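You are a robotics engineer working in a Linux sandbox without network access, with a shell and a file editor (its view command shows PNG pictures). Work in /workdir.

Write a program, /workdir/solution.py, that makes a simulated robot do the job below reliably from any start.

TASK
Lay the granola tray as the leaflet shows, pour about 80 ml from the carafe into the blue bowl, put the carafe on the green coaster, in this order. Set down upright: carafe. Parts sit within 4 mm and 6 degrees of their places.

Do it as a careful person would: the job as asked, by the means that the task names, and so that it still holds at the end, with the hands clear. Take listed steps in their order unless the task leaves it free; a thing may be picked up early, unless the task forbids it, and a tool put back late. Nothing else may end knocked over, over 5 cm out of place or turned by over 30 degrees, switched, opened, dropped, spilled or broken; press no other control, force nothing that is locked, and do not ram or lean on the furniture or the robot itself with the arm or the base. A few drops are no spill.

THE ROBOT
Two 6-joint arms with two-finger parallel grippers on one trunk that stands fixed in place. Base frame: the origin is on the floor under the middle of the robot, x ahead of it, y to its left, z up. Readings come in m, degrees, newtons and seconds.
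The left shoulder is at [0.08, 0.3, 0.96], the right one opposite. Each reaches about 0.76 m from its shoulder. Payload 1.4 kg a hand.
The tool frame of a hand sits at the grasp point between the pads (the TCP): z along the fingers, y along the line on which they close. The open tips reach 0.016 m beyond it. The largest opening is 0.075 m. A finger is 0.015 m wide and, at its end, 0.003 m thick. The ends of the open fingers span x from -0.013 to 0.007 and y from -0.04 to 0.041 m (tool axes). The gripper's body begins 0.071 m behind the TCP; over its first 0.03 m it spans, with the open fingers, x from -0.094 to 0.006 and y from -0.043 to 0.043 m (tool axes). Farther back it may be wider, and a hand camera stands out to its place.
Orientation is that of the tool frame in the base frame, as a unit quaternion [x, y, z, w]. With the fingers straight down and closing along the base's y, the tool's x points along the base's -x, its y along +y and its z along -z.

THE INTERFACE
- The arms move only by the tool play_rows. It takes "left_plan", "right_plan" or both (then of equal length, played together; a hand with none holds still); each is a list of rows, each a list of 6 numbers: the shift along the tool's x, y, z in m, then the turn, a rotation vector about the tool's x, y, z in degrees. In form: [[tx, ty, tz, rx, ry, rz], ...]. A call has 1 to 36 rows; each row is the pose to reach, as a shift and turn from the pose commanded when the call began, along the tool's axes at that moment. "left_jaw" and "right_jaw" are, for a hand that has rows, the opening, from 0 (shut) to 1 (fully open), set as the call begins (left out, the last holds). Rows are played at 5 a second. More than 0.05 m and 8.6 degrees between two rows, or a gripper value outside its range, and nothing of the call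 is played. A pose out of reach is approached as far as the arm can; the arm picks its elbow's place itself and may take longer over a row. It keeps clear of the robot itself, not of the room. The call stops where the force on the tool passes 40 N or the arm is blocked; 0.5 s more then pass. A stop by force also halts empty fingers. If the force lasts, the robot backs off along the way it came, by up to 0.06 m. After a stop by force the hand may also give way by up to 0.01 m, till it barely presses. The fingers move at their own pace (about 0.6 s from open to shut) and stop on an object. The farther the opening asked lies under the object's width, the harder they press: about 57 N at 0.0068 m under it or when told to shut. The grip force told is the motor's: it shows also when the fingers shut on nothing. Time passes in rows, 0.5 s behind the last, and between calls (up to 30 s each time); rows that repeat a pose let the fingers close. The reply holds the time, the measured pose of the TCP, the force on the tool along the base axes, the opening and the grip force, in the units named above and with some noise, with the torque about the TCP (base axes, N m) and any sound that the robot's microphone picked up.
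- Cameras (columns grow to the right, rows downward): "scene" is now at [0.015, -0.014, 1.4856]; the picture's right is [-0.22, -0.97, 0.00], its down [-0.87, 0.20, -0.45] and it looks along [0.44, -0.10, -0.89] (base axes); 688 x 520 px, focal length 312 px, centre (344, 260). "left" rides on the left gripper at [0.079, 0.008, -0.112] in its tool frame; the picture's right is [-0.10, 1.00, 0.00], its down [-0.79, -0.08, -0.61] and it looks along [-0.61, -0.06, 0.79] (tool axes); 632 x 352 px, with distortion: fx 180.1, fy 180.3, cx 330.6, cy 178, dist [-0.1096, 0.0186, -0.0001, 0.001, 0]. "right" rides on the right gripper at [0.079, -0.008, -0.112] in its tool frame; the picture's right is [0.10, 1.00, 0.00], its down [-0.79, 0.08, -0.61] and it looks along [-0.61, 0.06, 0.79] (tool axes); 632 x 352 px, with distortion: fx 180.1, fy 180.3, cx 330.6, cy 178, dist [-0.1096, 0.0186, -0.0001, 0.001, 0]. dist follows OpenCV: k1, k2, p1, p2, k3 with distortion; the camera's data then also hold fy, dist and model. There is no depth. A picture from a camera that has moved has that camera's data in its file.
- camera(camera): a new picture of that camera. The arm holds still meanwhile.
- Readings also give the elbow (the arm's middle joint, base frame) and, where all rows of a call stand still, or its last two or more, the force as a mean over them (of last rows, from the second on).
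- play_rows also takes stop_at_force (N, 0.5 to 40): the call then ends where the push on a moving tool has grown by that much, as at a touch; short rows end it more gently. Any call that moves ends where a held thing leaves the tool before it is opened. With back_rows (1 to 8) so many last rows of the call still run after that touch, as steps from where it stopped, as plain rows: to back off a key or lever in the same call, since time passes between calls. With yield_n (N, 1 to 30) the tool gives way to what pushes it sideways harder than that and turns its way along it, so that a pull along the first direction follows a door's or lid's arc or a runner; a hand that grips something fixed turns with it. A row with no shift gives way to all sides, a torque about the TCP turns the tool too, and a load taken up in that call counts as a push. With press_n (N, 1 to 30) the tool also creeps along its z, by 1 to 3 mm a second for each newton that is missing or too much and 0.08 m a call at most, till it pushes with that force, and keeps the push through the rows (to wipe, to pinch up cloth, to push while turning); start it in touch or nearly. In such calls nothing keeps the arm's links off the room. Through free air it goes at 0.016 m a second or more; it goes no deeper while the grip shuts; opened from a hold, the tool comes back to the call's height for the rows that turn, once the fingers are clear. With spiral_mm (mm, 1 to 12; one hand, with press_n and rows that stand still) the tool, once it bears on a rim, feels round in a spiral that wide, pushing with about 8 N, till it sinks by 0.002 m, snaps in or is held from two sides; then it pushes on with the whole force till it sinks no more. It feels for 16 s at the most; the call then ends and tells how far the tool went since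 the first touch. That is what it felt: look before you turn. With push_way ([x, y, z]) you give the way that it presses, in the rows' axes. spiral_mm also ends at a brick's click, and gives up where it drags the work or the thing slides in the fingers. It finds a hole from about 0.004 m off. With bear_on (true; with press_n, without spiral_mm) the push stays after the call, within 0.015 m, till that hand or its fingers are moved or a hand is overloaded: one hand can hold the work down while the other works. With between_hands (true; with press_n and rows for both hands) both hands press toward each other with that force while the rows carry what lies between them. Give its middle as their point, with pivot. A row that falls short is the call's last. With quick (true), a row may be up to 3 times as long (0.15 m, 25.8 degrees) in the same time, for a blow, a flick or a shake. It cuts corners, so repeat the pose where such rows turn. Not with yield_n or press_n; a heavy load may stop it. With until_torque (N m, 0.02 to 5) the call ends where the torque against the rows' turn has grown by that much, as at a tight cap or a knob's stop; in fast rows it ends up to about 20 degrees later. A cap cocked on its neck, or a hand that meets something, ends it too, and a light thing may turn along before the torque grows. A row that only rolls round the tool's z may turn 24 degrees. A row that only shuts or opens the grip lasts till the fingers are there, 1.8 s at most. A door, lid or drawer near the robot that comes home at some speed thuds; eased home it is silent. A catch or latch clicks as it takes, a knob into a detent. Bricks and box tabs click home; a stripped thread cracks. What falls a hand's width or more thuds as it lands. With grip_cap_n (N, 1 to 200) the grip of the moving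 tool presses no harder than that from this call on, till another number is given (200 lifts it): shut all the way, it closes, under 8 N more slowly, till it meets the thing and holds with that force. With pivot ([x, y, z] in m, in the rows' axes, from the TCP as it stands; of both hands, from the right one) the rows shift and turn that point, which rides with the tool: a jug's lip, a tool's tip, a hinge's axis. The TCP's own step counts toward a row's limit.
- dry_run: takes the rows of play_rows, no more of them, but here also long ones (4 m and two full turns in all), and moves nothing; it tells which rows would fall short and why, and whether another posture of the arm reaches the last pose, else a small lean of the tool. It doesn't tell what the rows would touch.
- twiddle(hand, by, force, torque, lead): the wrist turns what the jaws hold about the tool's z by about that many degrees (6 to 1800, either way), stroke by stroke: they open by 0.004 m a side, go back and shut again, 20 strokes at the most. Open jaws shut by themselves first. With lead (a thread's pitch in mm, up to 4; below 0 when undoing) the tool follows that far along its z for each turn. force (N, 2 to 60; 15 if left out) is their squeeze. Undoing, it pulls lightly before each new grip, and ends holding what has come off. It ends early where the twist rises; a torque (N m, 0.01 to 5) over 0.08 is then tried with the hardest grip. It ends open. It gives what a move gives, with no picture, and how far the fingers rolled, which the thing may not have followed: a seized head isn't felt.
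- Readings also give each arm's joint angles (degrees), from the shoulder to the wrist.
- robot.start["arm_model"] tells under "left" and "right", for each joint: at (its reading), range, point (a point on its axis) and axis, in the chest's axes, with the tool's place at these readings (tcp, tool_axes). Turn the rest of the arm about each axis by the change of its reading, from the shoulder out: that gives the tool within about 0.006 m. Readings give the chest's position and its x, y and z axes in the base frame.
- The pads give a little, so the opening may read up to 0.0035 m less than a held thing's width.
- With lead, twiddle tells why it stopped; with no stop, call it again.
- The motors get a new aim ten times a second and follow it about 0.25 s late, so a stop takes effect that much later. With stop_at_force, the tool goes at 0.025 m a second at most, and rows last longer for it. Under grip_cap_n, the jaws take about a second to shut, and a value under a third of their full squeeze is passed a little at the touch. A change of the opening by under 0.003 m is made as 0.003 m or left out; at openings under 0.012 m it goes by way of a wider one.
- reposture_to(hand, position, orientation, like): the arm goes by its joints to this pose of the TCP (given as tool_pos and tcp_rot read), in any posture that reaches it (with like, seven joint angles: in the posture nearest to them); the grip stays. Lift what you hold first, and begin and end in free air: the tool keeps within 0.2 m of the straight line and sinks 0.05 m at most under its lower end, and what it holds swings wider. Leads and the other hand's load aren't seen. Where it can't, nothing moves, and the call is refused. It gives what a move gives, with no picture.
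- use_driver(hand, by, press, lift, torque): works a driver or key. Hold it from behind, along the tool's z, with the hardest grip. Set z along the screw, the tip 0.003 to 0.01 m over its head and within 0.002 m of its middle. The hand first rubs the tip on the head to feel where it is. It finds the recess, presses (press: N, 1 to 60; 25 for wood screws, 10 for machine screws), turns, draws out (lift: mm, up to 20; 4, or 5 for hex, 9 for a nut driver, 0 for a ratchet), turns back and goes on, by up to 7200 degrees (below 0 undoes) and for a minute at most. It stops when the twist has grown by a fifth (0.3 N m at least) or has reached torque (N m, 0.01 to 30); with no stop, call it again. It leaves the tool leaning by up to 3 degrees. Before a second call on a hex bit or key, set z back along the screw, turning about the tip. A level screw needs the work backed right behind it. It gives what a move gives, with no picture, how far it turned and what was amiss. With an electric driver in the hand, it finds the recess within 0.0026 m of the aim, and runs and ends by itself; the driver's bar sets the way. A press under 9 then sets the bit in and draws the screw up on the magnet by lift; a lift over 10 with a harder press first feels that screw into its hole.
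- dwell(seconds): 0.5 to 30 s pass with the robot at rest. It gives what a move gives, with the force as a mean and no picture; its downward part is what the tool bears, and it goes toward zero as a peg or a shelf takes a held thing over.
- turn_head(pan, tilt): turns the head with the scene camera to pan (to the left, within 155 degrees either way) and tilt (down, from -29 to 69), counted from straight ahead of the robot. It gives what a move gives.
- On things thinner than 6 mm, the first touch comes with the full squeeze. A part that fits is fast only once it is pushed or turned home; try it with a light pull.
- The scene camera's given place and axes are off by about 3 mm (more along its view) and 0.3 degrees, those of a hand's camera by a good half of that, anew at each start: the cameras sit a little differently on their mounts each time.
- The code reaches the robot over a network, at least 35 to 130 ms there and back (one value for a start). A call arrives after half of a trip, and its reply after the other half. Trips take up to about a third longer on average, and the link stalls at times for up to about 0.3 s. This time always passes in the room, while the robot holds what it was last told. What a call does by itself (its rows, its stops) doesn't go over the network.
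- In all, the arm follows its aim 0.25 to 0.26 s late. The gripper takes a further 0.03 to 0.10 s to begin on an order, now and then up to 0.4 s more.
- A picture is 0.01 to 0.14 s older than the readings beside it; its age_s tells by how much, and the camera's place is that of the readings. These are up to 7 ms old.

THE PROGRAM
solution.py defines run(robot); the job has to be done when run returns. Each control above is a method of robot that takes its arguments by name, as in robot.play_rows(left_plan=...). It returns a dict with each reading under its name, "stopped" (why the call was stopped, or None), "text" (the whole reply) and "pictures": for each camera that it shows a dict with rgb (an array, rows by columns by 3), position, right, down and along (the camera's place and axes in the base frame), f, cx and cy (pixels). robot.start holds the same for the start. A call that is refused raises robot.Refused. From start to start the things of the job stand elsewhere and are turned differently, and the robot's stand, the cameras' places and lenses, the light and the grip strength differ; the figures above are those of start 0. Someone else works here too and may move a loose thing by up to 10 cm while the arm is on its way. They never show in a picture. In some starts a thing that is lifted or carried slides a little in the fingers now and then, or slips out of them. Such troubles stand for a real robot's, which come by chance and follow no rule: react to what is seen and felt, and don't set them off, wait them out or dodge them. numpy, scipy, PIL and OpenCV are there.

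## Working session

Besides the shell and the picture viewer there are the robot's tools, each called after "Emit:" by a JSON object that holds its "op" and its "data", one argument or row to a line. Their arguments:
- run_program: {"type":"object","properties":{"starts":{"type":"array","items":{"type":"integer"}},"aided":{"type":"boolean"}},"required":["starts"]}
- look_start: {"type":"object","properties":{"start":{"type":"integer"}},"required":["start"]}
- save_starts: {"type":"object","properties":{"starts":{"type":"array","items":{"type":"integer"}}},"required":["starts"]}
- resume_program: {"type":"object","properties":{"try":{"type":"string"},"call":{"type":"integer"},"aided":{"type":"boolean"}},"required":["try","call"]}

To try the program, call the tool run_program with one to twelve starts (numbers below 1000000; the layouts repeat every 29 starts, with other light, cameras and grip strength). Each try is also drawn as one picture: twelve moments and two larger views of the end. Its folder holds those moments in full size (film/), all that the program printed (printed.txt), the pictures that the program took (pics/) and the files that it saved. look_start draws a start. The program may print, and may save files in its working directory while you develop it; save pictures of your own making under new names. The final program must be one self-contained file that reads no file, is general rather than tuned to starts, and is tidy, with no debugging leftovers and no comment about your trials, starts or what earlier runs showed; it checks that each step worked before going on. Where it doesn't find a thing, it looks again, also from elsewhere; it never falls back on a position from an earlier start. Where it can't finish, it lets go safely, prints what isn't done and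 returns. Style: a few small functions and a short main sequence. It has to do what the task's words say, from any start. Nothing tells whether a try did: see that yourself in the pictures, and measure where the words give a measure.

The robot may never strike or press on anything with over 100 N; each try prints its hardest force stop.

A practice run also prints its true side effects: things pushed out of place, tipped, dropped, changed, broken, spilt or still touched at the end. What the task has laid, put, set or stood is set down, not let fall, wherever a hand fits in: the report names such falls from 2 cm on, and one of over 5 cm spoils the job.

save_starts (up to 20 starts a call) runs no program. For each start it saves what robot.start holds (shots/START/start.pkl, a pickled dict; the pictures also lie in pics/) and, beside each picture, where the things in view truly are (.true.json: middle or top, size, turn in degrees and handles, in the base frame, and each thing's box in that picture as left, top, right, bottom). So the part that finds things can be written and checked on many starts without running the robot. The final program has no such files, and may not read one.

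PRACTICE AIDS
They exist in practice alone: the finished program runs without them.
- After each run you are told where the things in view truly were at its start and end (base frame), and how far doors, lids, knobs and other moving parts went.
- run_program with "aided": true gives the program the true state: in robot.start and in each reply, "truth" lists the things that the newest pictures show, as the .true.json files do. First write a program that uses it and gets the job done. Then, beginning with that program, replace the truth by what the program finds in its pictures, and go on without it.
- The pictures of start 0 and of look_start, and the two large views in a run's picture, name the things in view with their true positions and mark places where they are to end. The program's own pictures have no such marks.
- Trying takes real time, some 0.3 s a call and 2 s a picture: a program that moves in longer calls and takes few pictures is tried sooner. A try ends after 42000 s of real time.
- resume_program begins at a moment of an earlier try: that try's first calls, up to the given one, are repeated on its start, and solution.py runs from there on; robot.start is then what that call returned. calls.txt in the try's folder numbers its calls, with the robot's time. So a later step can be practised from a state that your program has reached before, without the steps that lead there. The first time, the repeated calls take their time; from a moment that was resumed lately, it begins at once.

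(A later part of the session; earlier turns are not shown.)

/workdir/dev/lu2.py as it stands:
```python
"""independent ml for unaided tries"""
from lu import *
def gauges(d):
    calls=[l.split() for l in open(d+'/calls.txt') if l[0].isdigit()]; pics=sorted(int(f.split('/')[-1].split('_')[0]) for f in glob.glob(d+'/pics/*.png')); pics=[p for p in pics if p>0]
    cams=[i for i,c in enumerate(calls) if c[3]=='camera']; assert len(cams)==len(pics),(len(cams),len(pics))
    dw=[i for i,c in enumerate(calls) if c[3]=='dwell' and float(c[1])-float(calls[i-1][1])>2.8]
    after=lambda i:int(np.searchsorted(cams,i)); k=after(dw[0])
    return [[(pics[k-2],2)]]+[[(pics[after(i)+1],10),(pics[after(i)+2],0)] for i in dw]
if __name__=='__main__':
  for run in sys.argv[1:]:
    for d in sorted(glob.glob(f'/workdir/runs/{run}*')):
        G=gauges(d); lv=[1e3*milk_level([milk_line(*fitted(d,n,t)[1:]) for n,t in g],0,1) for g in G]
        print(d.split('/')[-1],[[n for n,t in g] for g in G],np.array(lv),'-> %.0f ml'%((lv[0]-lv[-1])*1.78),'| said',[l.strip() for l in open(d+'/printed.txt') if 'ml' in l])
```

```bash
cd /workdir && sed -n 480,930p solution.py
```

```text
        rows = [np.zeros((0, 10))]
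        for number, outline in enumerate(outlines):
            points, normals = self.silhouette(outline.points, camera)
            if len(points) == 0:
                continue
            pixels = self.pixels(points, camera)
            outward = points[:, :2] - outline.points[:, :2].mean(0)
            facing = outward @ camera[:2, 3] / (norm(outward, axis=1) * norm(camera[:2, 3]) + 1e-9)
            shown = (self.sample(self.free, pixels[None])[0] > 0.99) & (points[:, Z] < outline.top)
            shown &= outline.side * (facing - 0.35 * outline.side) >= 0
            if shown.any():
                points, normals, pixels = points[shown], normals[shown], pixels[shown]
                offset, strength = self.edges(pixels, normals, outline.step, reach)
                scatter = np.hypot(self.blur, outline.rough * self.focal[0] / norm(points - camera[:3, 3], axis=1))
                rows.append(np.c_[points, normals, pixels + offset[:, None] * normals, strength, scatter,
                                  np.full(len(points), number)])
        return np.vstack(rows)

    def slopes(self, points, camera, moves):
        """The pixels of points, and how they change with the errors that move the camera."""
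        here = self.pixels(points, camera)
        changes = [self.pixels(points, camera @ as_pose(nudge)) - here for nudge in 1e-5 * np.eye(6)]
        return here, np.stack(changes, -1) / 1e-5 @ moves

    def fit(self, thing, least=0.33):
        """Lays the thing's outlines on the picture. Where enough of them fit, the belief learns from it.

        Tells whether they did, or gives None where too little of the thing could show.
        """
        belief, outlines, active = self.belief, thing.kind.outlines, np.r_[self.errors, thing.error]
        camera = lambda state: inv(thing.pose(state)) @ self.pose_of(state)
        state, prior = belief.mean, belief.cov[np.ix_(active, active)]
        nudges = 1e-5 * np.eye(len(state))[active]
        moves = np.array([as_twist(inv(camera(state)) @ camera(state + nudge)) for nudge in nudges]).T / 1e-5
        here, slope = self.slopes(np.vstack([outline.points for outline in outlines]), camera(state), moves)
        shown = self.sample(self.free, here[None])[0] > 0.99
        if not shown.any():
            return None
        doubt = np.median(np.sqrt(np.einsum("nij,jk,nik->n", slope, prior, slope))[shown])
        for reach in np.geomspace(np.clip(2 * doubt + 2, 4, 30), 3, 4 if doubt < 8 else 7).round():
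            rows = self.matches(outlines, camera(state), reach)
            if len(rows) < 16:
                return None
            here, slope = self.slopes(rows[:, :3], camera(state), moves)
            pull, info, good = weigh(rows, here, slope, prior, (state - belief.mean)[active], reach)
            state = belief.mean + belief.cov[:, active] @ pull
        if good.sum() < max(9, least * len(rows)):
            return False
        learned = belief.cov[:, active] @ info @ belief.cov[active]
        belief.mean, belief.cov = state, belief.cov - (learned + learned.T) / 2
        return True


def weigh(rows, here, slope, prior, start, reach):
    """A Kalman step in which stray edges count little and each outline may swell a bit.

    Gives the pull and the information on the errors, and how well each edge agrees.
    """
    normals, strength, scatter, size = rows[:, 3:5], rows[:, 7], rows[:, 8], len(prior)
    swell = rows[:, 9:] == np.unique(rows[:, 9])
    design = np.c_[np.einsum("ni,nij->nj", normals, slope), swell]
    joint = block_diag(prior, *(0.7 * scatter @ swell / swell.sum(0))**2)
    step = np.pad(start, (0, len(joint) - size))
    target = ((rows[:, 5:7] - here) * normals).sum(1) + design @ step
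    for width in np.geomspace(reach / 2, max(reach / 8, 0.5), 4):
        scale = np.maximum(width, 1.5 * scatter)
        weight = 0.4 * strength / (1 + ((target - design @ step) / scale)**2)**2 / scale**2
        info = design.T @ (weight[:, None] * design)
        gain = inv(np.eye(len(joint)) + info @ joint)
        pull = gain @ design.T @ (weight * target)
        step = joint @ pull
    return pull[:size], (gain @ info)[:size, :size], strength * (np.abs(target - design @ step) < 2 * scatter)


def area(x_from, x_to, y_from, y_to, z):
    """A grid of points at one height."""
    x, y = np.meshgrid(np.arange(x_from, x_to, 3.5 * MM), np.arange(y_from, y_to, 3.5 * MM))
    return np.dstack([x, y, np.full_like(x, z)])


def likeness(view, colour, cast):
    """For each pixel, how well it matches a colour (0 to 1)."""
    if colour == DARK_LINE:
        dark = cv2.morphologyEx(view.tone[..., 0], cv2.MORPH_BLACKHAT, np.ones((5, 5), np.uint8))
        return view.free * np.tanh(dark / 0.15)
    if colour == "oats":
        size = 2 * int(0.05 * view.focal[0] / (view.pose()[Z, 3] - TABLE)) + 1
        cast = tone_of(cv2.medianBlur(view.rgb.astype(np.uint8), size).astype(np.float32))
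    middle, width = np.float32(COLOURS[colour])
    shades = (0, 0.5, 1) if colour == "white" else (0,)
    misses = [np.square(np.square((view.tone - cast - middle - shade * SHADE) / width)).sum(2) for shade in shades]
    return view.free * np.exp(-0.5 * np.min(misses, 0))


def search(view, kind, cast, spots, favour):
    """The score and pose of the best match for a kind of thing on a grid of spots; `favour` adds to their scores."""
    maps = {colour: likeness(view, colour, cast) for _, colour, _ in kind.marks}
    centre = kind.marks[0][0].mean(0) * (1, 1, 0)

    def score(marks, places, turn):
        return sum(view.sample(maps[colour], view.pixels(places + turn[:, :3, :3] @ (point - centre)))
                   * weight / len(points) for points, colour, weight in marks for point in points)

    rough = score(kind.marks[:1] if kind in (TRAY, SPOON) else kind.marks, spots, np.eye(4)[None])
    best = np.argsort(-rough - favour, axis=None)[:800]
    places = spots.reshape(-1, 3)[best]
    headings = np.eye(4)[None] if kind.headings is None else kind.headings
    scores = score(kind.marks, places[:, None], headings) + favour.ravel()[best, None]
    i, j = np.unravel_index(scores.argmax(), scores.shape)
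    return scores[i, j], shift(*places[i]) @ headings[j] @ shift(*-centre)


# ---------------------------------------------------------------- moving

FLEX = spread(1.5, 1.5, 0.35, 0.35)     # the part of an arm's error that changes with its posture


def gap(start, end):
    """Shift and turn from one pose to another, along the base's axes."""
    return np.r_[end[:3, 3] - start[:3, 3], as_twist(end @ inv(start))[3:]]


def strides(start, end, length, turn):
    """How many steps of this length and turn lie between two poses."""
    way = gap(start, end)
    return max(norm(way[:3]) / length, norm(way[3:]) / turn)


class Arm:
    """Moves to true poses: it makes up for the errors of the readings and for the joints' friction."""

    def __init__(self, robot, belief, side, pair):
        self.robot, self.belief, self.side, self.pair = robot, belief, side, pair
        self.base = np.add(robot.start["arm_model"][side]["point"][0][:2] + [0], robot.start["chest position"])
        self.zero = belief.add(rad([1.5, 1.5, 1.5, 3, 3, 3]))
        self.stand = belief.add(spread(8, 8, 0.7, 0))
        self.flex = belief.add(FLEX)
        self.mount_error = belief.add(spread(1.2, 2, 0.15, 0.15))
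        self.joints, self.lash = np.zeros(6), np.zeros(6)
        self.load = np.zeros(4)     # the middle of what is held, in the tool frame, times its weight
        self.start_from(robot.start)
        self.mount = inv(self.command) @ camera_pose(robot.start["pictures"][side])
        self.parking = rad([70 * np.sign(self.base[Y]), 0, 95, 70, 0, 0])
        self.calibrated = False

    def read(self, reply):
        self.opening = reply[self.side + "_opening"]
        return pose(Rotation.from_quat(reply[self.side + "_tcp_rot"]), reply[self.side + "_tool_pos"])

    def note(self, reply):
        joints = inverse(self.base, self.read(reply))
        lead = self.aim - joints
        self.lash = np.where(np.abs(lead) > 0.4 * FRICTION_LAG, np.sign(lead) * BACKLASH, self.lash)
        self.belief.forget(self.flex, FLEX, keep=0.995 * np.exp(-norm(joints - self.lash - self.joints) / 1.2))
        self.joints = joints - self.lash

    def start_from(self, reply):
        """At the start and after a stop, the robot takes the measured pose for the command."""
        self.command = self.read(reply)
        self.aim = inverse(self.base, self.command)
        self.note(reply)

    def pose(self, state=None, joints=None):
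        state, joints = self.belief.mean if state is None else state, self.joints if joints is None else joints
        shoulder = shift(*self.base) @ as_pose(state[self.stand])
        return shoulder @ forward(np.zeros(3), joints + state[self.zero]) @ as_pose(state[self.flex])

    def joints_for(self, tool):
        state = self.belief.mean
        shoulder = shift(*self.base) @ as_pose(state[self.stand])
        return inverse(np.zeros(3), inv(shoulder) @ tool @ inv(as_pose(state[self.flex]))) - state[self.zero]

    def look(self):
        """A picture from the hand, taken once the arm is at rest."""
        for _ in range(4):
            picture = self.robot.camera(camera=self.side)["pictures"][self.side]
            expected = forward(self.base, self.joints + self.lash) @ self.mount
            if strides(expected, camera_pose(picture), 2 * MM, rad(0.45)) < 1:
                break
            self.note(self.robot.dwell(seconds=0.5))
        camera = lambda state: self.pose(state) @ self.mount @ as_pose(state[self.mount_error])
        return View(picture, self.belief, camera, np.r_[self.zero, self.stand, self.flex, self.mount_error],
                    [carry(self.pose(), piece) for piece in gripper(self.opening)[:5]])

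    def sag(self, joints):
        """How far the load bends each joint."""
        energy = (forward(self.base, joints + 1e-4 * np.eye(7, 6)) @ self.load)[:, Z]
        return (energy[:6] - energy[6]) / 1e-4 / STIFFNESS

    def play(self, aims, **options):
        commands = forward(self.base, np.array([aim + self.sag(aim) for aim in aims]))
        rows = [as_twist(inv(self.command) @ command) * np.repeat([1, deg(1)], 3) for command in commands]
        try:
            reply = self.robot.play_rows(**{self.side + "_plan": np.array(rows).tolist()}, **options)
        except self.robot.Refused as refusal:
            raise Trouble(f"a move was refused: {refusal}") from refusal
        self.command, self.aim = commands[-1], aims[-1]
        self.note(reply)
        if reply["stopped"]:
            for arm in self.pair:
                arm.start_from(reply)
            raise Trouble(f"the {self.side} arm was stopped: {reply['stopped']}")
        if "out of reach" in reply["text"] and np.abs(self.aim - self.joints).max() > rad(4):
            position, turn, angles = (reply[f"{self.side}_{name}"] for name in ("tool_pos", "tcp_rot", "joint angles"))
            with suppress(self.robot.Refused):
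                self.robot.reposture_to(hand=self.side, position=position, orientation=turn, like=angles)
            self.start_from(reply)
            raise Trouble(f"the {self.side} arm fell short")

    def jaw(self, opening, **options):
        self.play([self.aim] * 3, **{self.side + "_jaw": min(opening / WIDEST, 1)}, **options)

    def let_loose(self, opening):
        self.load = np.zeros(4)
        self.jaw(opening)

    def send(self, aims):
        """Commands these joint angles one after another, in rows that are short enough."""
        steps = [inverse(self.base, self.command) - self.sag(self.aim)]     # the load may have changed
        for aim in aims:
            rows = strides(*forward(self.base, np.array([steps[-1], aim])), 42 * MM, rad(7.5))
            steps += list(np.linspace(steps[-1], aim, int(rows) + 2)[1:])
        steps = steps[1:] + steps[-1:] * 2
        for first in range(0, len(steps), 36):
            self.play(steps[first:first + 36])

    def follow(self, path):
        """Goes through these joint angles, with each command ahead of its joint by the lag."""
        at, lead, aims = self.joints, np.zeros(6), []
        for joints in path:
            moving = np.abs(joints - at) > rad(0.1)
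            at, lead = np.where(moving, joints, at), np.where(moving, np.sign(joints - at) * FRICTION_LAG, lead)
            aims.append(at + lead)
        self.send(aims)

    def nudge(self, step):
        """A small step. A joint that goes on its way keeps its lag; one that turns back rather falls short."""
        way, lead = np.sign(step), self.aim - self.joints
        lag = np.clip(way * lead, 0.8 * FRICTION_LAG, 1.8 * FRICTION_LAG)
        self.send([self.joints + np.where(way, step + way * lag, 0.5 * lead)])

    def glide(self, *corners, pace=20 * MM):
        """Goes through these joint angles, easing in and out; the pace is the length of a row."""
        if slack(self.base, corners[-1]) < rad(-4):
            raise Trouble(f"the {self.side} arm cannot reach")
        corners = np.clip([self.joints, *corners], LOW - rad(2), HIGH + rad(2))
        tools = forward(self.base, corners)
        way = np.cumsum([0] + [strides(a, b, pace, pace / 0.3) + 1e-6 for a, b in zip(tools, tools[1:])])
        time = np.linspace(0, 1, int(way[-1] + np.sqrt(2 * way[-1])) + 2)[1:]
        stations = way[-1] * time**2 * (3 - 2 * time)
        self.follow(np.column_stack([np.interp(stations, way, angles) for angles in corners.T]))

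    def move(self, tool, pace=20 * MM):
        self.glide(self.joints_for(tool), pace=pace)

    def settle(self, target, tolerance, point=np.eye(4)):
        """Brings a point that rides with the tool to the target, by small steps of as few joints as will do."""
        misses = [np.inf] * 3
        for _ in range(10):
            here = self.pose() @ point
            miss = gap(here, target) / tolerance
            misses.append(norm(miss))
            slopes = np.array([gap(here, moved @ point) / tolerance
                               for moved in self.pose(joints=self.joints + 1e-4 * np.eye(6))]).T / 1e-4
            steps = np.array([chosen * np.linalg.lstsq(slopes * chosen, miss, rcond=1e-3)[0]
                              for chosen in itertools.product((0, 1), repeat=6)])
            scatter = np.hypot((steps != 0) * JOINT_SCATTER, 0.2 * steps) * norm(slopes, axis=0)
            left = norm(miss - steps @ slopes.T, axis=1)**2 + norm(scatter, axis=1)**2
            if norm(miss) < 1 or norm(miss) > 0.9 * misses[-4] or left.min() > 0.8 * norm(miss)**2:
                return
            self.nudge(np.clip(self.joints + steps[left.argmin()], LOW - rad(2), HIGH + rad(2)) - self.joints)


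# ---------------------------------------------------------------- planning

ROUND = turns(0, 360, 10)
LIP_RADIUS, LIP_HEIGHT = 19 * MM, 112 * MM


def hover(tools, share=1.0):
    """Where the hand waits above a grip."""
    return shift(z=share * 50 * MM) @ tools @ shift(z=share * -35 * MM)


def strain(arm, stages, pieces, obstacles):
    """What it costs to pass each row of tool poses: more near the joints' ends and near obstacles."""
    room = slack(arm.base, arm.joints_for(stages)).min(1)
    costs, within = np.full(len(stages), np.inf), room > rad(2)
    gaps = clearance(stages[within, 0], pieces, obstacles)
    costs[within] = 6 * np.exp(-room[within] / rad(6)) + 5 * np.exp(-gaps / (3 * MM))
    return costs


def grip_costs(arm, kind, at, obstacles, taking):
    """For each of a kind's grips, the cost to take or leave it here and the side of a round thing that suits best."""
    opening = kind.opening + 4 * MM if taking else kind.width + kind.parting + MM
    sides = ROUND if kind.headings is None else ROUND[:1]
    tools = (at @ sides[:, None] @ kind.grips).reshape(-1, 4, 4)
    stages = np.stack([tools, hover(tools), shift(z=60 * MM) @ tools], 1)
    costs = strain(arm, stages, gripper(opening), obstacles).reshape(len(sides), -1)
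    return costs.min(0) + np.linspace(0, 0.4, len(kind.grips)), sides[costs.argmin(0)]


def first_leg(arms, kind, places, obstacles):
    """The cheapest way from the first place to the last, by any others.

    Gives its cost and, of its first leg, the arm, the grip and the thing's pose at the end.
    """
    takes = [[grip_costs(arm, kind, place, obstacles, True) for arm in arms] for place in places[:-1]]
    leaves = [[grip_costs(arm, kind, place, obstacles, False) for arm in arms] for place in places[1:]]
    to_take, to_leave = (np.array([[cost for cost, _ in row] for row in rows]) for rows in (takes, leaves))
    legs = to_take[:, None] + to_leave + 2
    rest = np.r_[np.full(len(places) - 2, np.inf), 0]
    for _ in range(2):
        rest[:-1] = (legs[1:].min((2, 3)) + rest).min(1)
    total = legs[0] + rest[:, None, None]
    stop, hand, grip = np.unravel_index(total.argmin(), total.shape)
    taken, left = takes[0][hand][1][grip], leaves[stop][hand][1][grip]
    return total.min(), arms[hand], taken @ kind.grips[grip], places[stop + 1] @ left @ inv(taken)


def cluster_places(arms, tray):
    """The clusters' places, in the order that leaves the fingers most room in the bowl."""
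    def cost(order):
        obstacles, total = carry(tray @ BOWL_PLACE, BOWL.solid), 0
        for place in order:
            total += min(grip_costs(arm, CLUSTER, tray @ place, obstacles, False)[0].min() for arm in arms)
            obstacles = np.r_[obstacles, carry(tray @ place, CLUSTER.solid)]
        return total

    return min(itertools.permutations(CLUSTER_PLACES), key=cost)


def viewpoint(arm, point, stance, obstacles):
    """A tool pose from which the hand's camera sees a point, as near to a stance as the arm can stand.

    A stance is the slope and the turn of the line of sight in degrees, and its length in mm.
    """
    changes = np.array(list(itertools.product(range(-24, 25, 6), range(-45, 46, 15), (-30, 0, 30), (-14, -7, 0))))
    slope, turn, distance, off_fingers = (changes + (*stance, 25)).T
    tools = (shift(*point) @ spin(Z, np.arctan2(*(point - arm.base)[1::-1]) + rad(turn)) @ spin(Y, rad(180 - slope))
             @ shift(z=-distance * MM) @ spin(Y, rad(off_fingers)) @ shift(*-arm.mount[:3, 3]))
    costs = strain(arm, tools[:, None], gripper(WIDEST), obstacles[::3] + (0, 0, 20 * MM))
    if costs.min() == np.inf:
        raise Trouble(f"the {arm.side} hand cannot get there to look")
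    return tools[np.argmin(costs + norm(changes / (12, 25, 40, 20), axis=1))]


def lift_over(tools, pieces, obstacles, margin):
    """How far each tool pose has to rise to clear the obstacles."""
    lift, blocked = np.zeros(len(tools)), np.full(len(tools), True)
    while blocked.any():
        gaps = np.full(len(tools), np.inf)
        gaps[blocked] = clearance((shift(z=lift) @ tools)[blocked], pieces, obstacles)
        blocked = gaps < margin
        lift += 4 * MM * blocked
    return lift


def route(arm, goal, pieces, obstacles, level=None):
    """Joint angles along a low, clear way to a tool pose. A frame that rides with the tool can be kept level."""
    start, end = arm.pose(), arm.joints_for(goal)
    share = np.linspace(0, 1, int(strides(start, goal, 25 * MM, rad(8))) + 3)
    tools = arm.pose(joints=arm.joints + share[:, None] * (end - arm.joints))
    if level is not None:
        tools = np.array([levelled(tool @ level, 0) @ inv(level) for tool in tools])
    line, ways = goal[:3, 3] - start[:3, 3], []
    aside = np.cross(line, (0, 0, 1)) / (norm(line[:2]) + 0.05)
    margin = np.minimum(5 + 60 * np.sin(np.pi * share), 16) * MM
    for bow in (0, 0.06, -0.06, 0.12, -0.12):
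        tools[:, :3, 3] = start[:3, 3] + np.outer(share, line) + bow * np.outer(np.sin(np.pi * share), aside)
        lift = maximum_filter1d(lift_over(tools, pieces, obstacles, margin), 3)
        path = arm.joints_for(shift(z=lift) @ tools)
        ways.append((lift.max() + 0.15 * abs(bow) + max(rad(3) - slack(arm.base, path).min(), 0), [*path, end]))
        if ways[-1][0] < 20 * MM:
            break
    return min(ways, key=lambda way: way[0])[1]


def tipped(bowl, way, side, tilts):
    """Poses of the carafe with its lip over the bowl's middle. It pours toward `way`, over its own `side`."""
    return (shift(*bowl[:3, 3]) @ spin(Z, way) @ shift(z=60 * MM) @ spin(Y, tilts)
            @ shift(-LIP_RADIUS, 0, -LIP_HEIGHT) @ spin(Z, -side))


def pour_plan(arm, grip, bowl, obstacles):
    """The cheapest way to pour with this grip: its cost, the way that the milk runs and the carafe's side."""
    tilts, ways, options = rad([90, 70, 50, 25, 0]), rad(np.arange(0, 360, 10)), []
    rise, pieces = shift(z=np.cos(tilts) * 110 * MM), gripper(CARAFE.width)
    stream = bowl[:3, 3] + MM * np.linspace((0, 0, 60), (15, 0, 10), 8)
    for side in rad(np.arange(-60, 61, 15)):
        dry = clearance(tipped(bowl, 0, side, tilts[:3]) @ grip, pieces, stream).min()
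        costs = strain(arm, rise @ tipped(bowl, ways[:, None], side, tilts) @ grip, pieces, obstacles)
        options.append((costs.min() + 5 * np.exp((8 * MM - dry) / (3 * MM)), ways[costs.argmin()], side))
    return min(options)


# ---------------------------------------------------------------- the table

ROUGH, NUDGED, DRAGGED = spread(10, 2, 1, 6), spread(1.5, 0.2, 0.2, 1), spread(1.5, 0, 0, 0.5)
WIDE_STANCES = (36, 0, 360), (48, 35, 310), (40, -35, 320)
STEEP_STANCES = (18, 30, 230), (18, -30, 230)
CLOSE_STANCES = (18, 0, 220), (30, 60, 200), (30, -60, 200)


class Table:
    """The robot, and what it knows of the things before it."""

    def __init__(self, robot):
        self.robot, self.belief, self.arms = robot, Belief(), []
        self.arms += [Arm(robot, self.belief, side, self.arms) for side in ("left", "right")]
        self.head_error = self.belief.add(spread(3, 5, 0.3, 0.3))
        self.things = [Thing(self.belief, kind) for kind in (TRAY, LEAFLET, BOWL, SPOON, POT, CARAFE, *[CLUSTER] * 3)]
        self.tray, self.leaflet, self.bowl, self.spoon, self.pot, self.carafe, *self.clusters = self.things
        self.first_level, self.poured = None, 0

    def others(self, thing=None):
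        return [other for other in self.things if other is not thing and other.anchor is not None]

    def laid(self):
        return [thing for thing in self.things if thing.holder is self.tray]

    def obstacles(self, but=None):
        """Points on the other things. The carafe also has to keep out of the bowl's mouth."""
        mouth = carry(self.bowl.pose(), lathe((45, 47), (30, 47), (15, 47))) if but is self.carafe else np.zeros((0, 3))
        return np.vstack([mouth] + [other.points() for other in self.others(but)])

    def over_tray(self, points):
        return (np.abs(carry(inv(self.tray.pose()), points)[..., :2]) < (0.15, 0.115)).all(-1)

    def over_bowl(self, points):
        return norm((points - self.bowl.pose()[:3, 3])[..., :2], axis=-1) < 58 * MM

    def see(self, view, thing):
        """Fits a thing to a picture, as far as the things before it let it show."""
        if not thing.kind.outlines:
            return None
        eye = view.pose()[:3, 3]
        nearer = [other for other in self.others(thing) if other.kind.grips is not None and
                  (thing is self.tray or other.distance(eye) < thing.distance(eye))]
        hidden = view.covered([outline for other in nearer for outline in other.pieces()])
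        if thing.kind is CLUSTER and self.over_bowl(thing.pose()[:3, 3]):
            wall = view.covered(self.bowl.pieces()) & ~view.covered([carry(self.bowl.pose(), lathe((57, 48)))])
            hidden = wall | view.covered([other.points() for other in self.others(thing) if other.kind is CLUSTER])
        elif thing.kind is CLUSTER and self.over_tray(thing.points()).any():
            return view.without(hidden).fit(thing, least=0.6) or view.speckled().without(hidden).fit(thing) or None
        return view.without(hidden).fit(thing)

    def spot(self, view, thing, doubt):
        """Fits a thing where it is believed to be, and failing that with more doubt."""
        seen = self.see(view, thing)
```

```bash
cd /workdir && sed -n 930,1380p solution.py
```

```text
        seen = self.see(view, thing)
        if seen is False:
            thing.loosen(doubt)
            seen = self.see(view, thing)
        return seen

    def bearings(self, view, but=None):
        """Fits the tray, and the bowl once it stands on it. Tells whether the tray was seen."""
        seen = self.see(view, self.tray)
        if self.bowl in self.laid() and self.bowl is not but:
            self.see(view, self.bowl)
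        return seen

    def head_view(self, pan, tilt):
        for arm in self.arms:
            self.park(arm)
        self.robot.turn_head(pan=pan, tilt=tilt)
        picture = self.robot.camera(camera="scene")["pictures"]["scene"]
        return View(picture, self.belief, lambda state: camera_pose(picture) @ as_pose(state[self.head_error]),
                    self.head_error)

    def hand_view(self, arm, point, stance):
        self.travel(arm, viewpoint(arm, point, stance, self.obstacles()))
        return arm.look()

    def travel(self, arm, tool):
        arm.glide(*route(arm, tool, gripper(arm.opening), self.obstacles()), pace=35 * MM)

    def park(self, arm):
        if norm(arm.joints - arm.parking) > rad(12):
            self.travel(arm, arm.pose(joints=arm.parking))

    def take_turn(self, arm):
        """Gets the other arm out of the way. An arm's first turn begins with some looks at the tray."""
        for other in self.arms:
            if other is not arm:
                self.park(other)
        if not arm.calibrated:
            views = (self.hand_view(arm, self.tray.pose()[:3, 3], stance) for stance in WIDE_STANCES)
            arm.calibrated = sum(bool(self.see(view, self.tray)) for view in views) > 1
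        if not arm.calibrated:
            raise Trouble(f"the {arm.side} hand does not see the tray")


def stayed(table, view, thing):
    """Whether the tray or a cluster in the bowl is where it was. The other things are sought anew."""
    if thing.anchor is None:
        return False
    snug = thing.kind is CLUSTER and table.over_bowl(thing.pose()[:3, 3])
    return (thing is table.tray or snug) and table.see(view, thing)


def seek(table, view, cast, thing, known):
    """Searches a picture for a thing, near its last place if it has one and apart from the known things."""
    kind, loose, new = thing.kind, thing.kind.grips is not None, thing.anchor is None
    spots = area(0.15, 0.95, -0.8, 0.7, START_HEIGHT if loose else TABLE)
    near = {"cluster": table.bowl, "pot": table.spoon, "carafe": table.pot}.get(kind.name) if new else thing
    away = norm(spots - near.pose()[:3, 3], axis=2) if near in table.others() else np.full(spots.shape[:2], 0.2)
    favour = 0.1 * (away < 15 * MM) * (kind is CLUSTER) - (away > 0.3)
    if loose:
        x, y, _ = np.moveaxis(carry(inv(table.leaflet.pose()), spots), -1, 0)
        favour -= (x > -0.02) & (np.abs(y) < 0.3)
        favour -= sum(0.15 * (norm((spots - blank)[..., :2], axis=2) < 15 * MM) for blank in thing.blanks)
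        spots[table.over_tray(spots), Z] = TABLE + FLOOR + 2 * MM
    small = [piece for other in known if other.kind in (SPOON, POT, CLUSTER) for piece in other.pieces()]
    hidden = cv2.dilate(view.covered(small).astype(np.uint8), np.ones((3, 3))) > 0
    on_wood = kind is CLUSTER and table.over_tray(spots) & ~table.over_bowl(spots)
    score, at = search(view.without(hidden), kind, cast, spots, favour - on_wood)
    if score < kind.least and kind is CLUSTER:
        close = on_wood & (norm(spots - view.pose()[:3, 3], axis=2) < 0.27)
        patches = view.speckled().without(hidden | view.covered(table.bowl.pieces()))
        score, at = search(patches, kind, cast, spots, np.where(close, favour + 0.12 * (thing.origin is not None), -1))
    if score < kind.least:
        return False
    untouched = new or thing.origin is None and thing.distance(at[:3, 3]) < 15 * MM
    thing.put(at, spread(12, 0, 0, 4) if not loose else spread(10, 0.7, 0.3, 6) if untouched else ROUGH)
    table.see(view, thing)
    return True


def hand_views(table, thing, stances, first=None):
    """Pictures of a thing from those stances that the hands can take, by the given or else the nearer hand first."""
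    point, arms = thing.pose()[:3, 3], sorted(table.arms, key=lambda arm: (arm is not first, thing.distance(arm.base)))
    for arm, stance in itertools.product(arms, stances):
        with suppress(Trouble):
            table.take_turn(arm)
            yield table.hand_view(arm, point, stance)


def lookouts(table, missing):
    """Pictures from the head, then from the hands: over what is still missing, over the tray and all about."""
    if missing[0].kind is CLUSTER and missing[0].origin is not None and missing[0].holder is None:
        yield from itertools.islice(hand_views(table, missing[0], CLOSE_STANCES), 3)
    for pan, tilt in ((0, 62), (-20, 54), (20, 54)):
        yield table.head_view(pan, tilt)
    for thing in (missing[0], table.tray):
        if thing in table.others():
            yield from hand_views(table, thing, CLOSE_STANCES)
    for arm in table.arms if table.tray in table.others() else ():
        table.take_turn(arm)
        for share, turn in itertools.product((1.3, 0.4), (25, -25)):
            yield table.hand_view(arm, np.array([0.52, share * arm.base[Y], TABLE]), (30, turn, 340))


def survey(table, needed):
    """Finds the things that are not laid yet, and looks from elsewhere until it has those of the needed kind."""
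    known, missing = table.laid(), [needed]
    for view in lookouts(table, missing):
        top = view.pixels(area(0.25, 0.75, -0.7, 0.55, TABLE))
        cast = np.median(view.sample(view.tone, top)[view.sample(view.free, top) > 0.99], 0)
        for thing in table.things:
            if thing not in known and (stayed(table, view, thing) or seek(table, view, cast, thing, known)):
                known.append(thing)
            if thing.anchor is None and thing.kind in (TRAY, LEAFLET, BOWL):
                break
        missing[:] = [thing for thing in table.things
                      if thing not in known and (thing.kind in (TRAY, needed.kind) or thing.anchor is None)]
        if not missing:
            return
    raise Trouble("not found: " + ", ".join(thing.kind.name for thing in missing))


# ---------------------------------------------------------------- handling

def hand_with(arm, thing):
    return gripper(arm.opening) + [carry(thing.within(arm), thing.kind.solid)]


def holds(arm, thing):
    return arm.opening > 1.5 * MM and abs(arm.opening - thing.kind.width) < 9 * MM


def bear(arm, thing, less=0.0):
    """Makes up for the thing's weight from the next move on."""
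    arm.load = (thing.kind.weight - less) * thing.within(arm) @ np.r_[thing.kind.solid.mean(0), 1]


def check_hold(table, arm, thing):
    """Looks how the thing lies in the fingers, and gives the picture."""
    view = arm.look()
    thing.loosen(spread(*thing.kind.play))
    if table.spot(view, thing, spread(5, 8, 10, 10)) is False or not holds(arm, thing):
        raise Trouble(f"the {thing.kind.name} is no longer seen in the fingers")
    return view


def approach(table, arm, thing, grip):
    """Brings the open fingers round a thing, in steps with a look before each."""
    kind = thing.kind
    table.take_turn(arm)
    arm.jaw(kind.opening + 10 * MM)
    table.travel(arm, hover(thing.pose() @ grip))
    for share, opening in ((0.5, kind.opening + 10 * MM), (0, kind.opening)):
        view = arm.look()
        table.bearings(view, but=thing)
        if table.spot(view, thing, ROUGH * share) is False and (share or kind is not CLUSTER):
            raise Trouble(f"the {kind.name} is not where it was")
        arm.jaw(opening)
        arm.move(hover(thing.pose() @ grip, share))
        arm.settle(hover(thing.pose() @ grip, share), spread(1.5, 2, 2.5, 2.5))
    table.see(arm.look(), thing)
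    arm.settle(thing.pose() @ grip, spread(1.5, 1.2, 2.5, 2.5))


def pick(table, arm, thing, grip):
    kind = thing.kind
    thing.blanks.append(thing.pose()[:3, 3])
    approach(table, arm, thing, shift(z=-2 * MM * thing.fumbled) @ grip)
    thing.origin = thing.pose()
    arm.jaw(0, grip_cap_n=kind.squeeze)
    if not holds(arm, thing):
        raise Trouble(f"the fingers missed the {kind.name}")
    thing.blanks.clear()
    thing.loosen(spread(*kind.play) * (1.3, 1.3, 0.2, 1, 1, 1.3))
    table.see(arm.look(), thing)
    thing.put(thing.pose(), spread(*kind.play), arm)
    bear(arm, thing)
    thing.fumbled = True
    arm.move(shift(z=25 * MM) @ arm.pose(), pace=12 * MM)
    check_hold(table, arm, thing)
    thing.fumbled = False


def bring(table, arm, thing, at):
    held, pieces = thing.within(arm), hand_with(arm, thing)
    tool = at @ inv(held)
    tool[Z, 3] += lift_over(tool[None], pieces, table.obstacles(thing), 8 * MM)[0]
    arm.glide(*route(arm, tool, pieces, table.obstacles(thing), held), pace=18 * MM)


def withdraw(arm):
    for pace in (12 * MM, 20 * MM):
        with suppress(Trouble):
            arm.move(hover(arm.pose(), 0.5), pace=pace)


def release(arm, thing, height, support):
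    thing.put(levelled(thing.pose(), height), spread(2, 0.4, 0.5, 3), support)
    arm.let_loose(arm.opening + thing.kind.parting)
    withdraw(arm)


def look_over(table, arm, middle, looks=2, radius=0.1):
    """Looks down on what is laid round a thing. What should show there and does not counts as not laid."""
    table.tray.loosen(DRAGGED)
    verdicts = {thing: [] for thing in table.laid() if thing.kind is not CLUSTER or not table.poured}
    for thing in verdicts:
        thing.loosen(NUDGED)
    for view in itertools.islice(hand_views(table, middle, STEEP_STANCES, arm), looks):
        if not table.spot(view, table.tray, 4 * DRAGGED):
            raise Trouble("the tray is not where it was")
        for thing, seen in verdicts.items():
            if thing is table.bowl or thing.distance(middle.pose()[:3, 3]) < radius:
                seen.append(table.spot(view, thing, 3 * NUDGED))
    for thing, seen in verdicts.items():
        if False in seen and True not in seen:
            print(f"the {thing.kind.name} is not where it was set down")
            thing.put(thing.pose(), ROUGH)


def set_down(table, arm, thing, place):
    """Sets the held thing on a place in the tray's frame, and looks where it has come to stand."""
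    target = lambda height: shift(z=height) @ table.tray.pose() @ place
    bring(table, arm, thing, target(30 * MM))
    if not table.bearings(check_hold(table, arm, thing)):
        raise Trouble("the tray is not where it was")
    for height in (26 * MM, 9 * MM, 2 * MM):
        arm.move(target(height) @ inv(thing.within(arm)), pace=10 * MM)
        view = arm.look()
        table.bearings(view)
        thing.loosen(0.3 * spread(*thing.kind.play))
        table.see(view, thing)
        tolerance = spread(1, min(height / MM, 3), 2, 1.2 if thing.kind is SPOON else 6)
        arm.settle(target(height), tolerance, thing.within(arm))
    release(arm, thing, target(0)[Z, 3], table.tray)
    look_over(table, arm, thing)


def shift_to(table, thing, place):
    """One leg of a thing's way to its place."""
    kind, goal = thing.kind, table.tray.pose() @ place
    cost, arm, grip, target = first_leg(table.arms, kind, [thing.pose(), goal], table.obstacles(thing))
    if cost > 4.5:
        rests = [table.tray.pose() @ rest for rest in kind.rests]
        cost, arm, grip, target = first_leg(table.arms, kind, [thing.pose(), *rests, goal], table.obstacles(thing))
    if cost == np.inf:
        raise Trouble(f"the {kind.name} is out of reach")
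    place = inv(table.tray.pose()) @ target
    pick(table, arm, thing, grip)
    set_down(table, arm, thing, place)


def let_go(table, thing):
    """After a trouble: puts back what a hand still holds, and lifts the open hands."""
    for arm in table.arms:
        if thing.holder is arm:
            if holds(arm, thing):
                bring(table, arm, thing, shift(z=20 * MM) @ thing.origin)
                with suppress(Trouble):
                    arm.move(thing.origin @ inv(thing.within(arm)), pace=8 * MM)
            thing.put(levelled(thing.pose(), START_HEIGHT), ROUGH)
        if arm.load.any() or arm.opening < thing.kind.opening - 3 * MM:
            arm.let_loose(thing.kind.opening)
        if arm.pose()[Z, 3] < TABLE + 0.12:
            withdraw(arm)
    if thing in table.others():
        thing.put(thing.pose(), ROUGH)


def persist(table, thing, step, done):
    """Repeats a step with a thing until it is done, each time after a look at the table."""
    for _ in range(9):
        if done():
            return
        try:
            if thing.holder in table.arms:
                let_go(table, thing)
            survey(table, thing)
            step()
        except Trouble as trouble:
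            print(f"{trouble}; looking again")
            with suppress(Trouble):
                let_go(table, thing)
    raise Trouble(f"it did not work with the {thing.kind.name}")


def in_place(table, thing, place, tolerance):
    """Whether a thing is laid within a tolerance in mm and, unless it is round, about as many degrees."""
    if thing not in table.laid():
        return False
    way = gap(place, thing.within(table.tray))
    return norm(way[:2]) < tolerance * MM and (thing.kind.headings is None or abs(deg(way[5])) < 1.2 * tolerance)


def lay(table, thing, place, tolerance):
    persist(table, thing, lambda: shift_to(table, thing, place), lambda: in_place(table, thing, place, tolerance))


# ---------------------------------------------------------------- pouring

PORTION, NEAR_ENOUGH, ML_PER_METRE = 80, 7, 1780
# The level of the milk that stays in the carafe, against the tilt that it has had.
LEVELS, TILTS = MM * np.array([10, 14.5, 21.5, 31, 42.5, 54, 64, 71, 79]), rad([96, 92, 88, 84, 79.3, 75, 71, 67, 61])
HEIGHTS = MM * np.arange(10, 96, 0.5)


def milk_line(view, carafe):
    """For each height in the carafe, how much of an edge runs level round its near side and its far side."""
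    at = carafe.pose()
    eye, up = (inv(at) @ view.pose())[:3, 3], at[Z, :3]
    arcs = np.arctan2(eye[Y], eye[X]) + rad(np.linspace((-55, 130), (55, 230), 30).T.ravel())
    radius = np.interp(HEIGHTS, MM * np.array([75, 95]), MM * np.array([24, 18]))[:, None]
    x, y = radius * np.cos(arcs), radius * np.sin(arcs)
    surfaces = np.stack([x, y, HEIGHTS[:, None] - (up[X] * x + up[Y] * y) / up[Z]], -1)
    below, above = (view.sample(view.tone, view.pixels(carry(at @ shift(z=z), surfaces))) for z in (-MM, MM))
    step = uniform_filter1d((above - below).reshape(-1, 2, 30, 3), 11, axis=2) * (1, 2, 2)
    near, far = np.tanh(norm(step, axis=3) / 0.12).mean(2).T
    return near, np.where(HEIGHTS < eye @ up / up[Z] - 8 * MM, far, near)


def milk_level(lines, expected, doubt):
    """The height where the pictures show the surface, rather near the expected one. Below it the near side is plain."""
    near, far = gaussian_filter1d(np.mean(lines, 0), 1, axis=1)
    clutter = np.r_[np.zeros(8), np.cumsum(np.maximum(near - 0.3, 0))[:-8]] / 20
    return HEIGHTS[np.argmax(near + far - clutter - 0.6 * np.tanh(0.5 * ((HEIGHTS - expected) / doubt)**2))]


def tip(table, arm, plan, tilt, speed):
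    """Tilts the carafe about its lip, as low over the bowl as it can go; the speed is in degrees a second."""
    carafe, start = table.carafe, slant(table.carafe.pose())
    tilts = np.linspace(start, tilt, int(5 * abs(deg(tilt - start)) / speed) + 2)
    tools = tipped(table.bowl.pose(), *plan, tilts) @ inv(carafe.within(arm))
    lift = lift_over(tools, hand_with(arm, carafe), table.obstacles(carafe), 10 * MM)
    arm.follow(arm.joints_for(shift(z=maximum_filter1d(lift, 3)) @ tools))


def look_while_tipped(table, arm, plan, tilt):
    tip(table, arm, plan, rad(tilt), 22)
    view = check_hold(table, arm, table.carafe)
    table.bearings(view)
    return view


def gauge(table, arm, plan, tilts):
    """Looks at the milk from some tilts short of pouring."""
    return [milk_line(look_while_tipped(table, arm, plan, tilt), table.carafe) for tilt in tilts]


def pour(table, arm):
    """Tilts the carafe as far as leaves the right level in it, reads the level, and tops up if need be."""
    carafe, extra = table.carafe, 0
    _, *plan = pour_plan(arm, inv(carafe.within(arm)), table.bowl.pose(), table.obstacles(carafe))
    lines = [milk_line(arm.look(), carafe)]
    bring(table, arm, carafe, tipped(table.bowl.pose(), *plan, 0))
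    expected = (table.first_level or 75 * MM) - table.poured / ML_PER_METRE
    level = milk_level(lines + gauge(table, arm, plan, [2]), expected, 30 * MM)
    table.first_level = table.first_level or level
    goal = table.first_level - PORTION / ML_PER_METRE
    for short, doubt in [(13 * MM, 10 * MM)] + [(0, 7 * MM)] * 4:
        table.poured = (table.first_level - level) * ML_PER_METRE
        if table.poured > PORTION - NEAR_ENOUGH:
            return
        tilt = min(np.interp(goal + short, LEVELS, TILTS) + extra, rad(96))
        look_while_tipped(table, arm, plan, 45)
        tip(table, arm, plan, tilt, 8)
        table.robot.dwell(seconds=3)
        bear(arm, carafe, less=0.01 * PORTION)
        table.see(arm.look(), table.tray)
        level = milk_level(gauge(table, arm, plan, [10, 0]), goal + short, doubt)
        extra = min(tilt - np.interp(level, LEVELS, TILTS), extra + rad(1.8))
    table.poured = (table.first_level - level) * ML_PER_METRE


def serve(table):
    """Takes the carafe with a grip that suits the bowl and the coaster too, pours, and sets it down."""
    carafe, obstacles, options = table.carafe, table.obstacles(table.carafe), []
    for arm in table.arms:
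        takes, sides = grip_costs(arm, CARAFE, carafe.pose(), obstacles, True)
        leaves, ends = grip_costs(arm, CARAFE, table.tray.pose() @ COASTER, obstacles, False)
        pours = [pour_plan(arm, grip, table.bowl.pose(), obstacles)[0] for grip in CARAFE.grips]
        options += zip(takes + pours + leaves, itertools.repeat(arm), CARAFE.grips, sides, ends)
    cost, arm, grip, side, end = min(options, key=lambda option: option[0])
    if carafe.holder is None and (cost > 12 or carafe.origin is not None):
        return shift_to(table, carafe, CARAFE.rests[0])
    carafe.put(carafe.pose() @ side, ROUGH)
    pick(table, arm, carafe, grip)
    pour(table, arm)
    set_down(table, arm, carafe, COASTER @ end)


# ---------------------------------------------------------------- the job

def lay_out(table, parts, tolerance):
    """Lays parts in their order, until the cameras of both hands show them all in place."""
    def astray():
        return [(thing, place) for thing, place in parts
                if not in_place(table, thing, place, 4 if thing is table.bowl else tolerance)]

    for _ in range(4 * len(parts)):
        if not astray():
            look_over(table, None, table.bowl, looks=4, radius=0.2)
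            if not astray():
                return
        lay(table, *astray()[0], 2.4)
    raise Trouble("the parts do not stay in their places")


def lay_tray(table):
    survey(table, table.bowl)
    granola = [(table.bowl, BOWL_PLACE), *zip(table.clusters, cluster_places(table.arms, table.tray.pose()))]
    lay_out(table, granola, 2.7)
    lay_out(table, [*granola, (table.spoon, SPOON_PLACE), (table.pot, POT_PLACE)], 3.2)


def pour_milk(table):
    persist(table, table.carafe, lambda: serve(table), lambda: table.poured > PORTION - NEAR_ENOUGH)
    print(f"{table.poured:.0f} ml poured")


def leave_carafe(table):
    lay(table, table.carafe, COASTER, 3.3)


def stand_back(table):
    """Sets down what is still held, and takes the empty hands away."""
    for thing in table.things:
        if thing.holder in table.arms:
            with suppress(Trouble):
                let_go(table, thing)
    for arm in table.arms:
        if not arm.load.any():
            with suppress(Trouble):
                table.park(arm)


def run(robot):
    table = Table(robot)
    steps = [("lay the tray", lay_tray), ("pour the milk", pour_milk), ("put the carafe on the coaster", leave_carafe)]
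    try:
        while steps:
            steps[0][1](table)
            steps.pop(0)
    except (Trouble, robot.Refused) as trouble:
        print(f"Not done: {', '.join(name for name, _ in steps)} ({trouble})")
    stand_back(table)
```

```bash
cd /workdir && tail -n 75 runs/044_start146/calls.txt | cut -c1-150; cd dev; python uc.py 044_start146 347 -48 -91; cat util.py | head -40; cat lu.py; cat build.sh; ls parts
```

```text
387 643.6 s play_rows
388 643.7 s camera
389 647.6 s play_rows
390 647.7 s camera
391 651.7 s play_rows
392 651.7 s camera
393 657.7 s play_rows
394 664.1 s play_rows
395 664.2 s camera
396 668.2 s play_rows
397 668.3 s camera
398 676.0 s play_rows
399 677.1 s turn_head
400 677.1 s camera
401 679.9 s play_rows
402 683.9 s play_rows
403 683.9 s camera
404 685.1 s play_rows
405 686.9 s play_rows
406 686.9 s camera
407 688.2 s play_rows
408 689.9 s play_rows
409 691.1 s play_rows
410 692.2 s play_rows
411 692.3 s camera
412 693.5 s play_rows
413 695.2 s play_rows
414 695.3 s camera
415 697.3 s play_rows
416 697.3 s camera
417 697.5 s camera
418 705.4 s play_rows
419 713.2 s play_rows
420 714.3 s play_rows
421 715.8 s play_rows
422 715.8 s camera
423 719.3 s play_rows
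424 719.3 s camera
425 725.6 s play_rows
426 729.2 s dwell
427 729.2 s camera
428 734.3 s play_rows
429 734.3 s camera
430 736.4 s play_rows
431 736.5 s camera
432 740.1 s play_rows
433 740.1 s camera
434 746.9 s play_rows
435 750.5 s dwell
436 750.5 s camera
437 755.5 s play_rows
438 755.5 s camera
439 757.7 s play_rows
440 757.8 s camera
441 762.1 s play_rows
442 762.1 s camera
443 763.6 s play_rows
444 763.7 s camera
445 765.0 s play_rows
446 766.1 s play_rows
447 767.9 s play_rows
448 768.0 s camera
449 769.3 s play_rows
450 770.4 s play_rows
451 772.0 s play_rows
452 772.0 s camera
453 773.3 s play_rows
454 774.5 s play_rows
455 776.6 s play_rows
456 778.4 s play_rows
457 782.6 s play_rows
458 782.7 s camera
459 787.5 s play_rows
460 787.5 s camera
461 794.9 s play_rows
432 right True True [True, True, True] [-0.8  1.6] [-0.5 -0.3] [-1.6  1. ]
434 right True True [True, True, True] [-0.2  1.9] [-0.1  0.1] [-1.6  1.3]
438 left True True [True, True, True] [-0.8  1.3] [ 0.1 -0.1] [-1.6  1. ]
440 left True True [True, True, True] [-0.3  1.7] [ 0.1 -0.2] [-1.9  1.1]
import sys; sys.path.insert(0,'/workdir/dev')
from kin import *
from base import proj,projc,rays,pics
from mont import mont
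np.set_printoptions(precision=2,suppress=True,linewidth=200)
def truth_of(tr,name): return [t for t in tr if name in t['name']]
def tray_truth(tr):
    t=truth_of(tr,'bamboo')[0]; return shift(t['centre'][0],t['centre'][1],0.74)@spin(Z,rad(t['yaw']))
def circ(c,r,z,n=60):
    a=np.linspace(0,2*np.pi,n,endpoint=False); return np.c_[c[0]+r*np.cos(a),c[1]+r*np.sin(a),np.full(n,z)]
def seg(a,b,n=30): return np.linspace(a,b,n)
def rect(hx,hy,z,n=30):
    c=[(-hx,-hy,z),(hx,-hy,z),(hx,hy,z),(-hx,hy,z)]; return np.vstack([seg(c[i],c[(i+1)%4],n) for i in range(4)])
def app(T,P): return np.asarray(P)@T[:3,:3].T+T[:3,3]
def big(p,s=3,gamma=0.7): return cv2.resize((255*(p['rgb'][...,::-1]/255.)**gamma).astype(np.uint8),None,fx=s,fy=s,interpolation=cv2.INTER_CUBIC)
def dots(im,uv,s=3,col=(0,0,255),r=1):
    for u,v in uv:
        if np.isfinite(u) and abs(u)<3000 and abs(v)<3000: cv2.circle(im,(int(round((u+.5)*s*16-8)),int(round((v+.5)*s*16-8))),int(r*16),col,-1,cv2.LINE_AA,4)
def draw(im,p,C,P,s=3,col=(0,0,255),r=1):
    Xc=app(inv(C),P); Xc=Xc[Xc[:,2]>0.3*np.hypot(Xc[:,0],Xc[:,1])]; dots(im,projc(p,Xc),s,col,r)
def plane_view(p,C,o,ex,ey,xr,yr,S=6,gamma=.8,grid=10,gain=None):
    """picture resampled on the plane o + x ex + y ey (x, y in mm)"""
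    gx,gy=np.meshgrid(xr[0]+(np.arange(int((xr[1]-xr[0])*S))+.5)/S,yr[1]-(np.arange(int((yr[1]-yr[0])*S))+.5)/S)
    W=np.array(o)+gx[...,None]*1e-3*np.array(ex)+gy[...,None]*1e-3*np.array(ey)
    uv=proj(p,C,W).astype(np.float32); im=cv2.remap(p['rgb'][...,::-1].astype(np.float32),uv[...,0],uv[...,1],cv2.INTER_CUBIC).clip(0,255)
    if gain: lo,hi=np.percentile(im,gain); im=((im-lo)/(hi-lo)*255).clip(0,255)
    im=(255*(im/255)**gamma).astype(np.uint8)
    if grid:
      for x in range(int(np.ceil(xr[0]/grid))*grid,int(xr[1])+1,grid):
        for y in range(int(np.ceil(yr[0]/grid))*grid,int(yr[1])+1,grid):
            cv2.circle(im,(int((x-xr[0])*S),int((yr[1]-y)*S)),1,(0,0,255) if x==0 or y==0 else (255,0,0),-1)
    return im
def side_view(p,C,o,xr,yr,**k):
    d=np.array(o)-C[:3,3]; d[2]=0; d/=norm(d); return plane_view(p,C,o,np.cross(d,[0,0,1]),[0,0,1],xr,yr,**k)
"""lu.py RUN n n ..: levels in a try's own pictures, from a fresh fit of the carafe in the hand"""
from an import *
import json
from lv2 import cyl
def pic(d,n):
    f=glob.glob(f'{d}/pics/{int(n):03d}_*.png')[0]; p=json.load(open(f[:-3]+'json')); p['rgb']=cv2.imread(f)[...,::-1]; return p,'left' if 'left' in f else 'right'
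S0=pickle.load(open(glob.glob('/workdir/shots/*/start.pkl')[0],'rb'))
def mount(side): return inv(pose(Rotation.from_quat(S0[side+'_tcp_rot']),S0[side+'_tool_pos']))@camera_pose(S0['pictures'][side])
def fitted(d,n,tilt=0):
    p,side=pic(d,n); cam=camera_pose(p); tool=cam@inv(mount(side)); best=None
    for g in CARAFE.grips:
        B=Belief(); v=View(p,B,lambda s:cam,np.zeros(0,int),[carry(tool,q) for q in gripper(.051)[:5]]); th=Thing(B,CARAFE)
        th.put(tool@inv(g),spread(4,5,4,0)); View.debug=None
        for _ in range(3): ok=v.fit(th); th.loosen(spread(1.5,2,2,0))
        s=View.debug['good'].sum() if View.debug else 0
        if best is None or s>best[0]: best=s,v,th
    s,v,th=best; P=th.pose()
    # the true vertical: the carafe's axis, tipped back by the planned tilt
    way=P[:3,2]*(1,1,0); ax=np.cross(P[:3,2],tool[:3,0]*0+np.cross(tool[:3,1],P[:3,2])); 
    f=np.cross(tool[:3,1],P[:3,2]); f*=np.sign(f@tool[:3,2]); f/=norm(f); up=P[:3,2]*np.cos(rad(tilt))-f*np.sin(rad(tilt))
    R=pose(Rotation.align_vectors([[0,0,1]],[up])[0],(0,0,0)); v.pose_of=lambda s:R@cam; th.put(R@P,np.zeros(6)); return s,v,th
if __name__=='__main__':
    d=glob.glob(f'/workdir/runs/{sys.argv[1]}')[0]; ims=[]; 
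    for a in sys.argv[2:]:
        lines=[]
        for b in a.split('+'):
            n,_,t=b.partition(':'); s,v,th=fitted(d,n,float(t or 0)); im=cyl(v,th.pose()); line=milk_line(v,th); lines.append(line); pad=np.full((len(im),60,3),255,np.uint8)
            for h,x,y in zip(HEIGHTS,*line): cv2.circle(pad,(int(x*59),int((105-h*1e3)*5)),1,(0,0,0),-1); cv2.circle(pad,(int(y*59),int((105-h*1e3)*5)),1,(255,0,0),-1)
            cv2.putText(im,'%s %.1f'%(n,1e3*milk_level([line],0,1)),(60,15),0,.6,(255,0,0),2); ims.append(np.hstack([im,pad]))
        print(a,'%.0f'%s,1e3*milk_level(lines,0,1))
    cv2.imwrite('a.png',U.mont(ims,min(4,len(ims)),1))
#!/bin/bash
cd /workdir/dev; cat parts/*.py > final.py
sed 's/^        if good.sum() < max(9/        View.debug = dict(rows=rows, good=good, doubt=doubt)\n&/; s/^        extra = min(tilt - np.interp.*/&\n        print("levels", table.first_level, level, deg(tilt))/' final.py > sol.py
10_geometry.py
20_things.py
30_seeing.py
35_search.py
40_arm.py
50_plan.py
60_table.py
70_handle.py
80_pour.py
90_main.py
```

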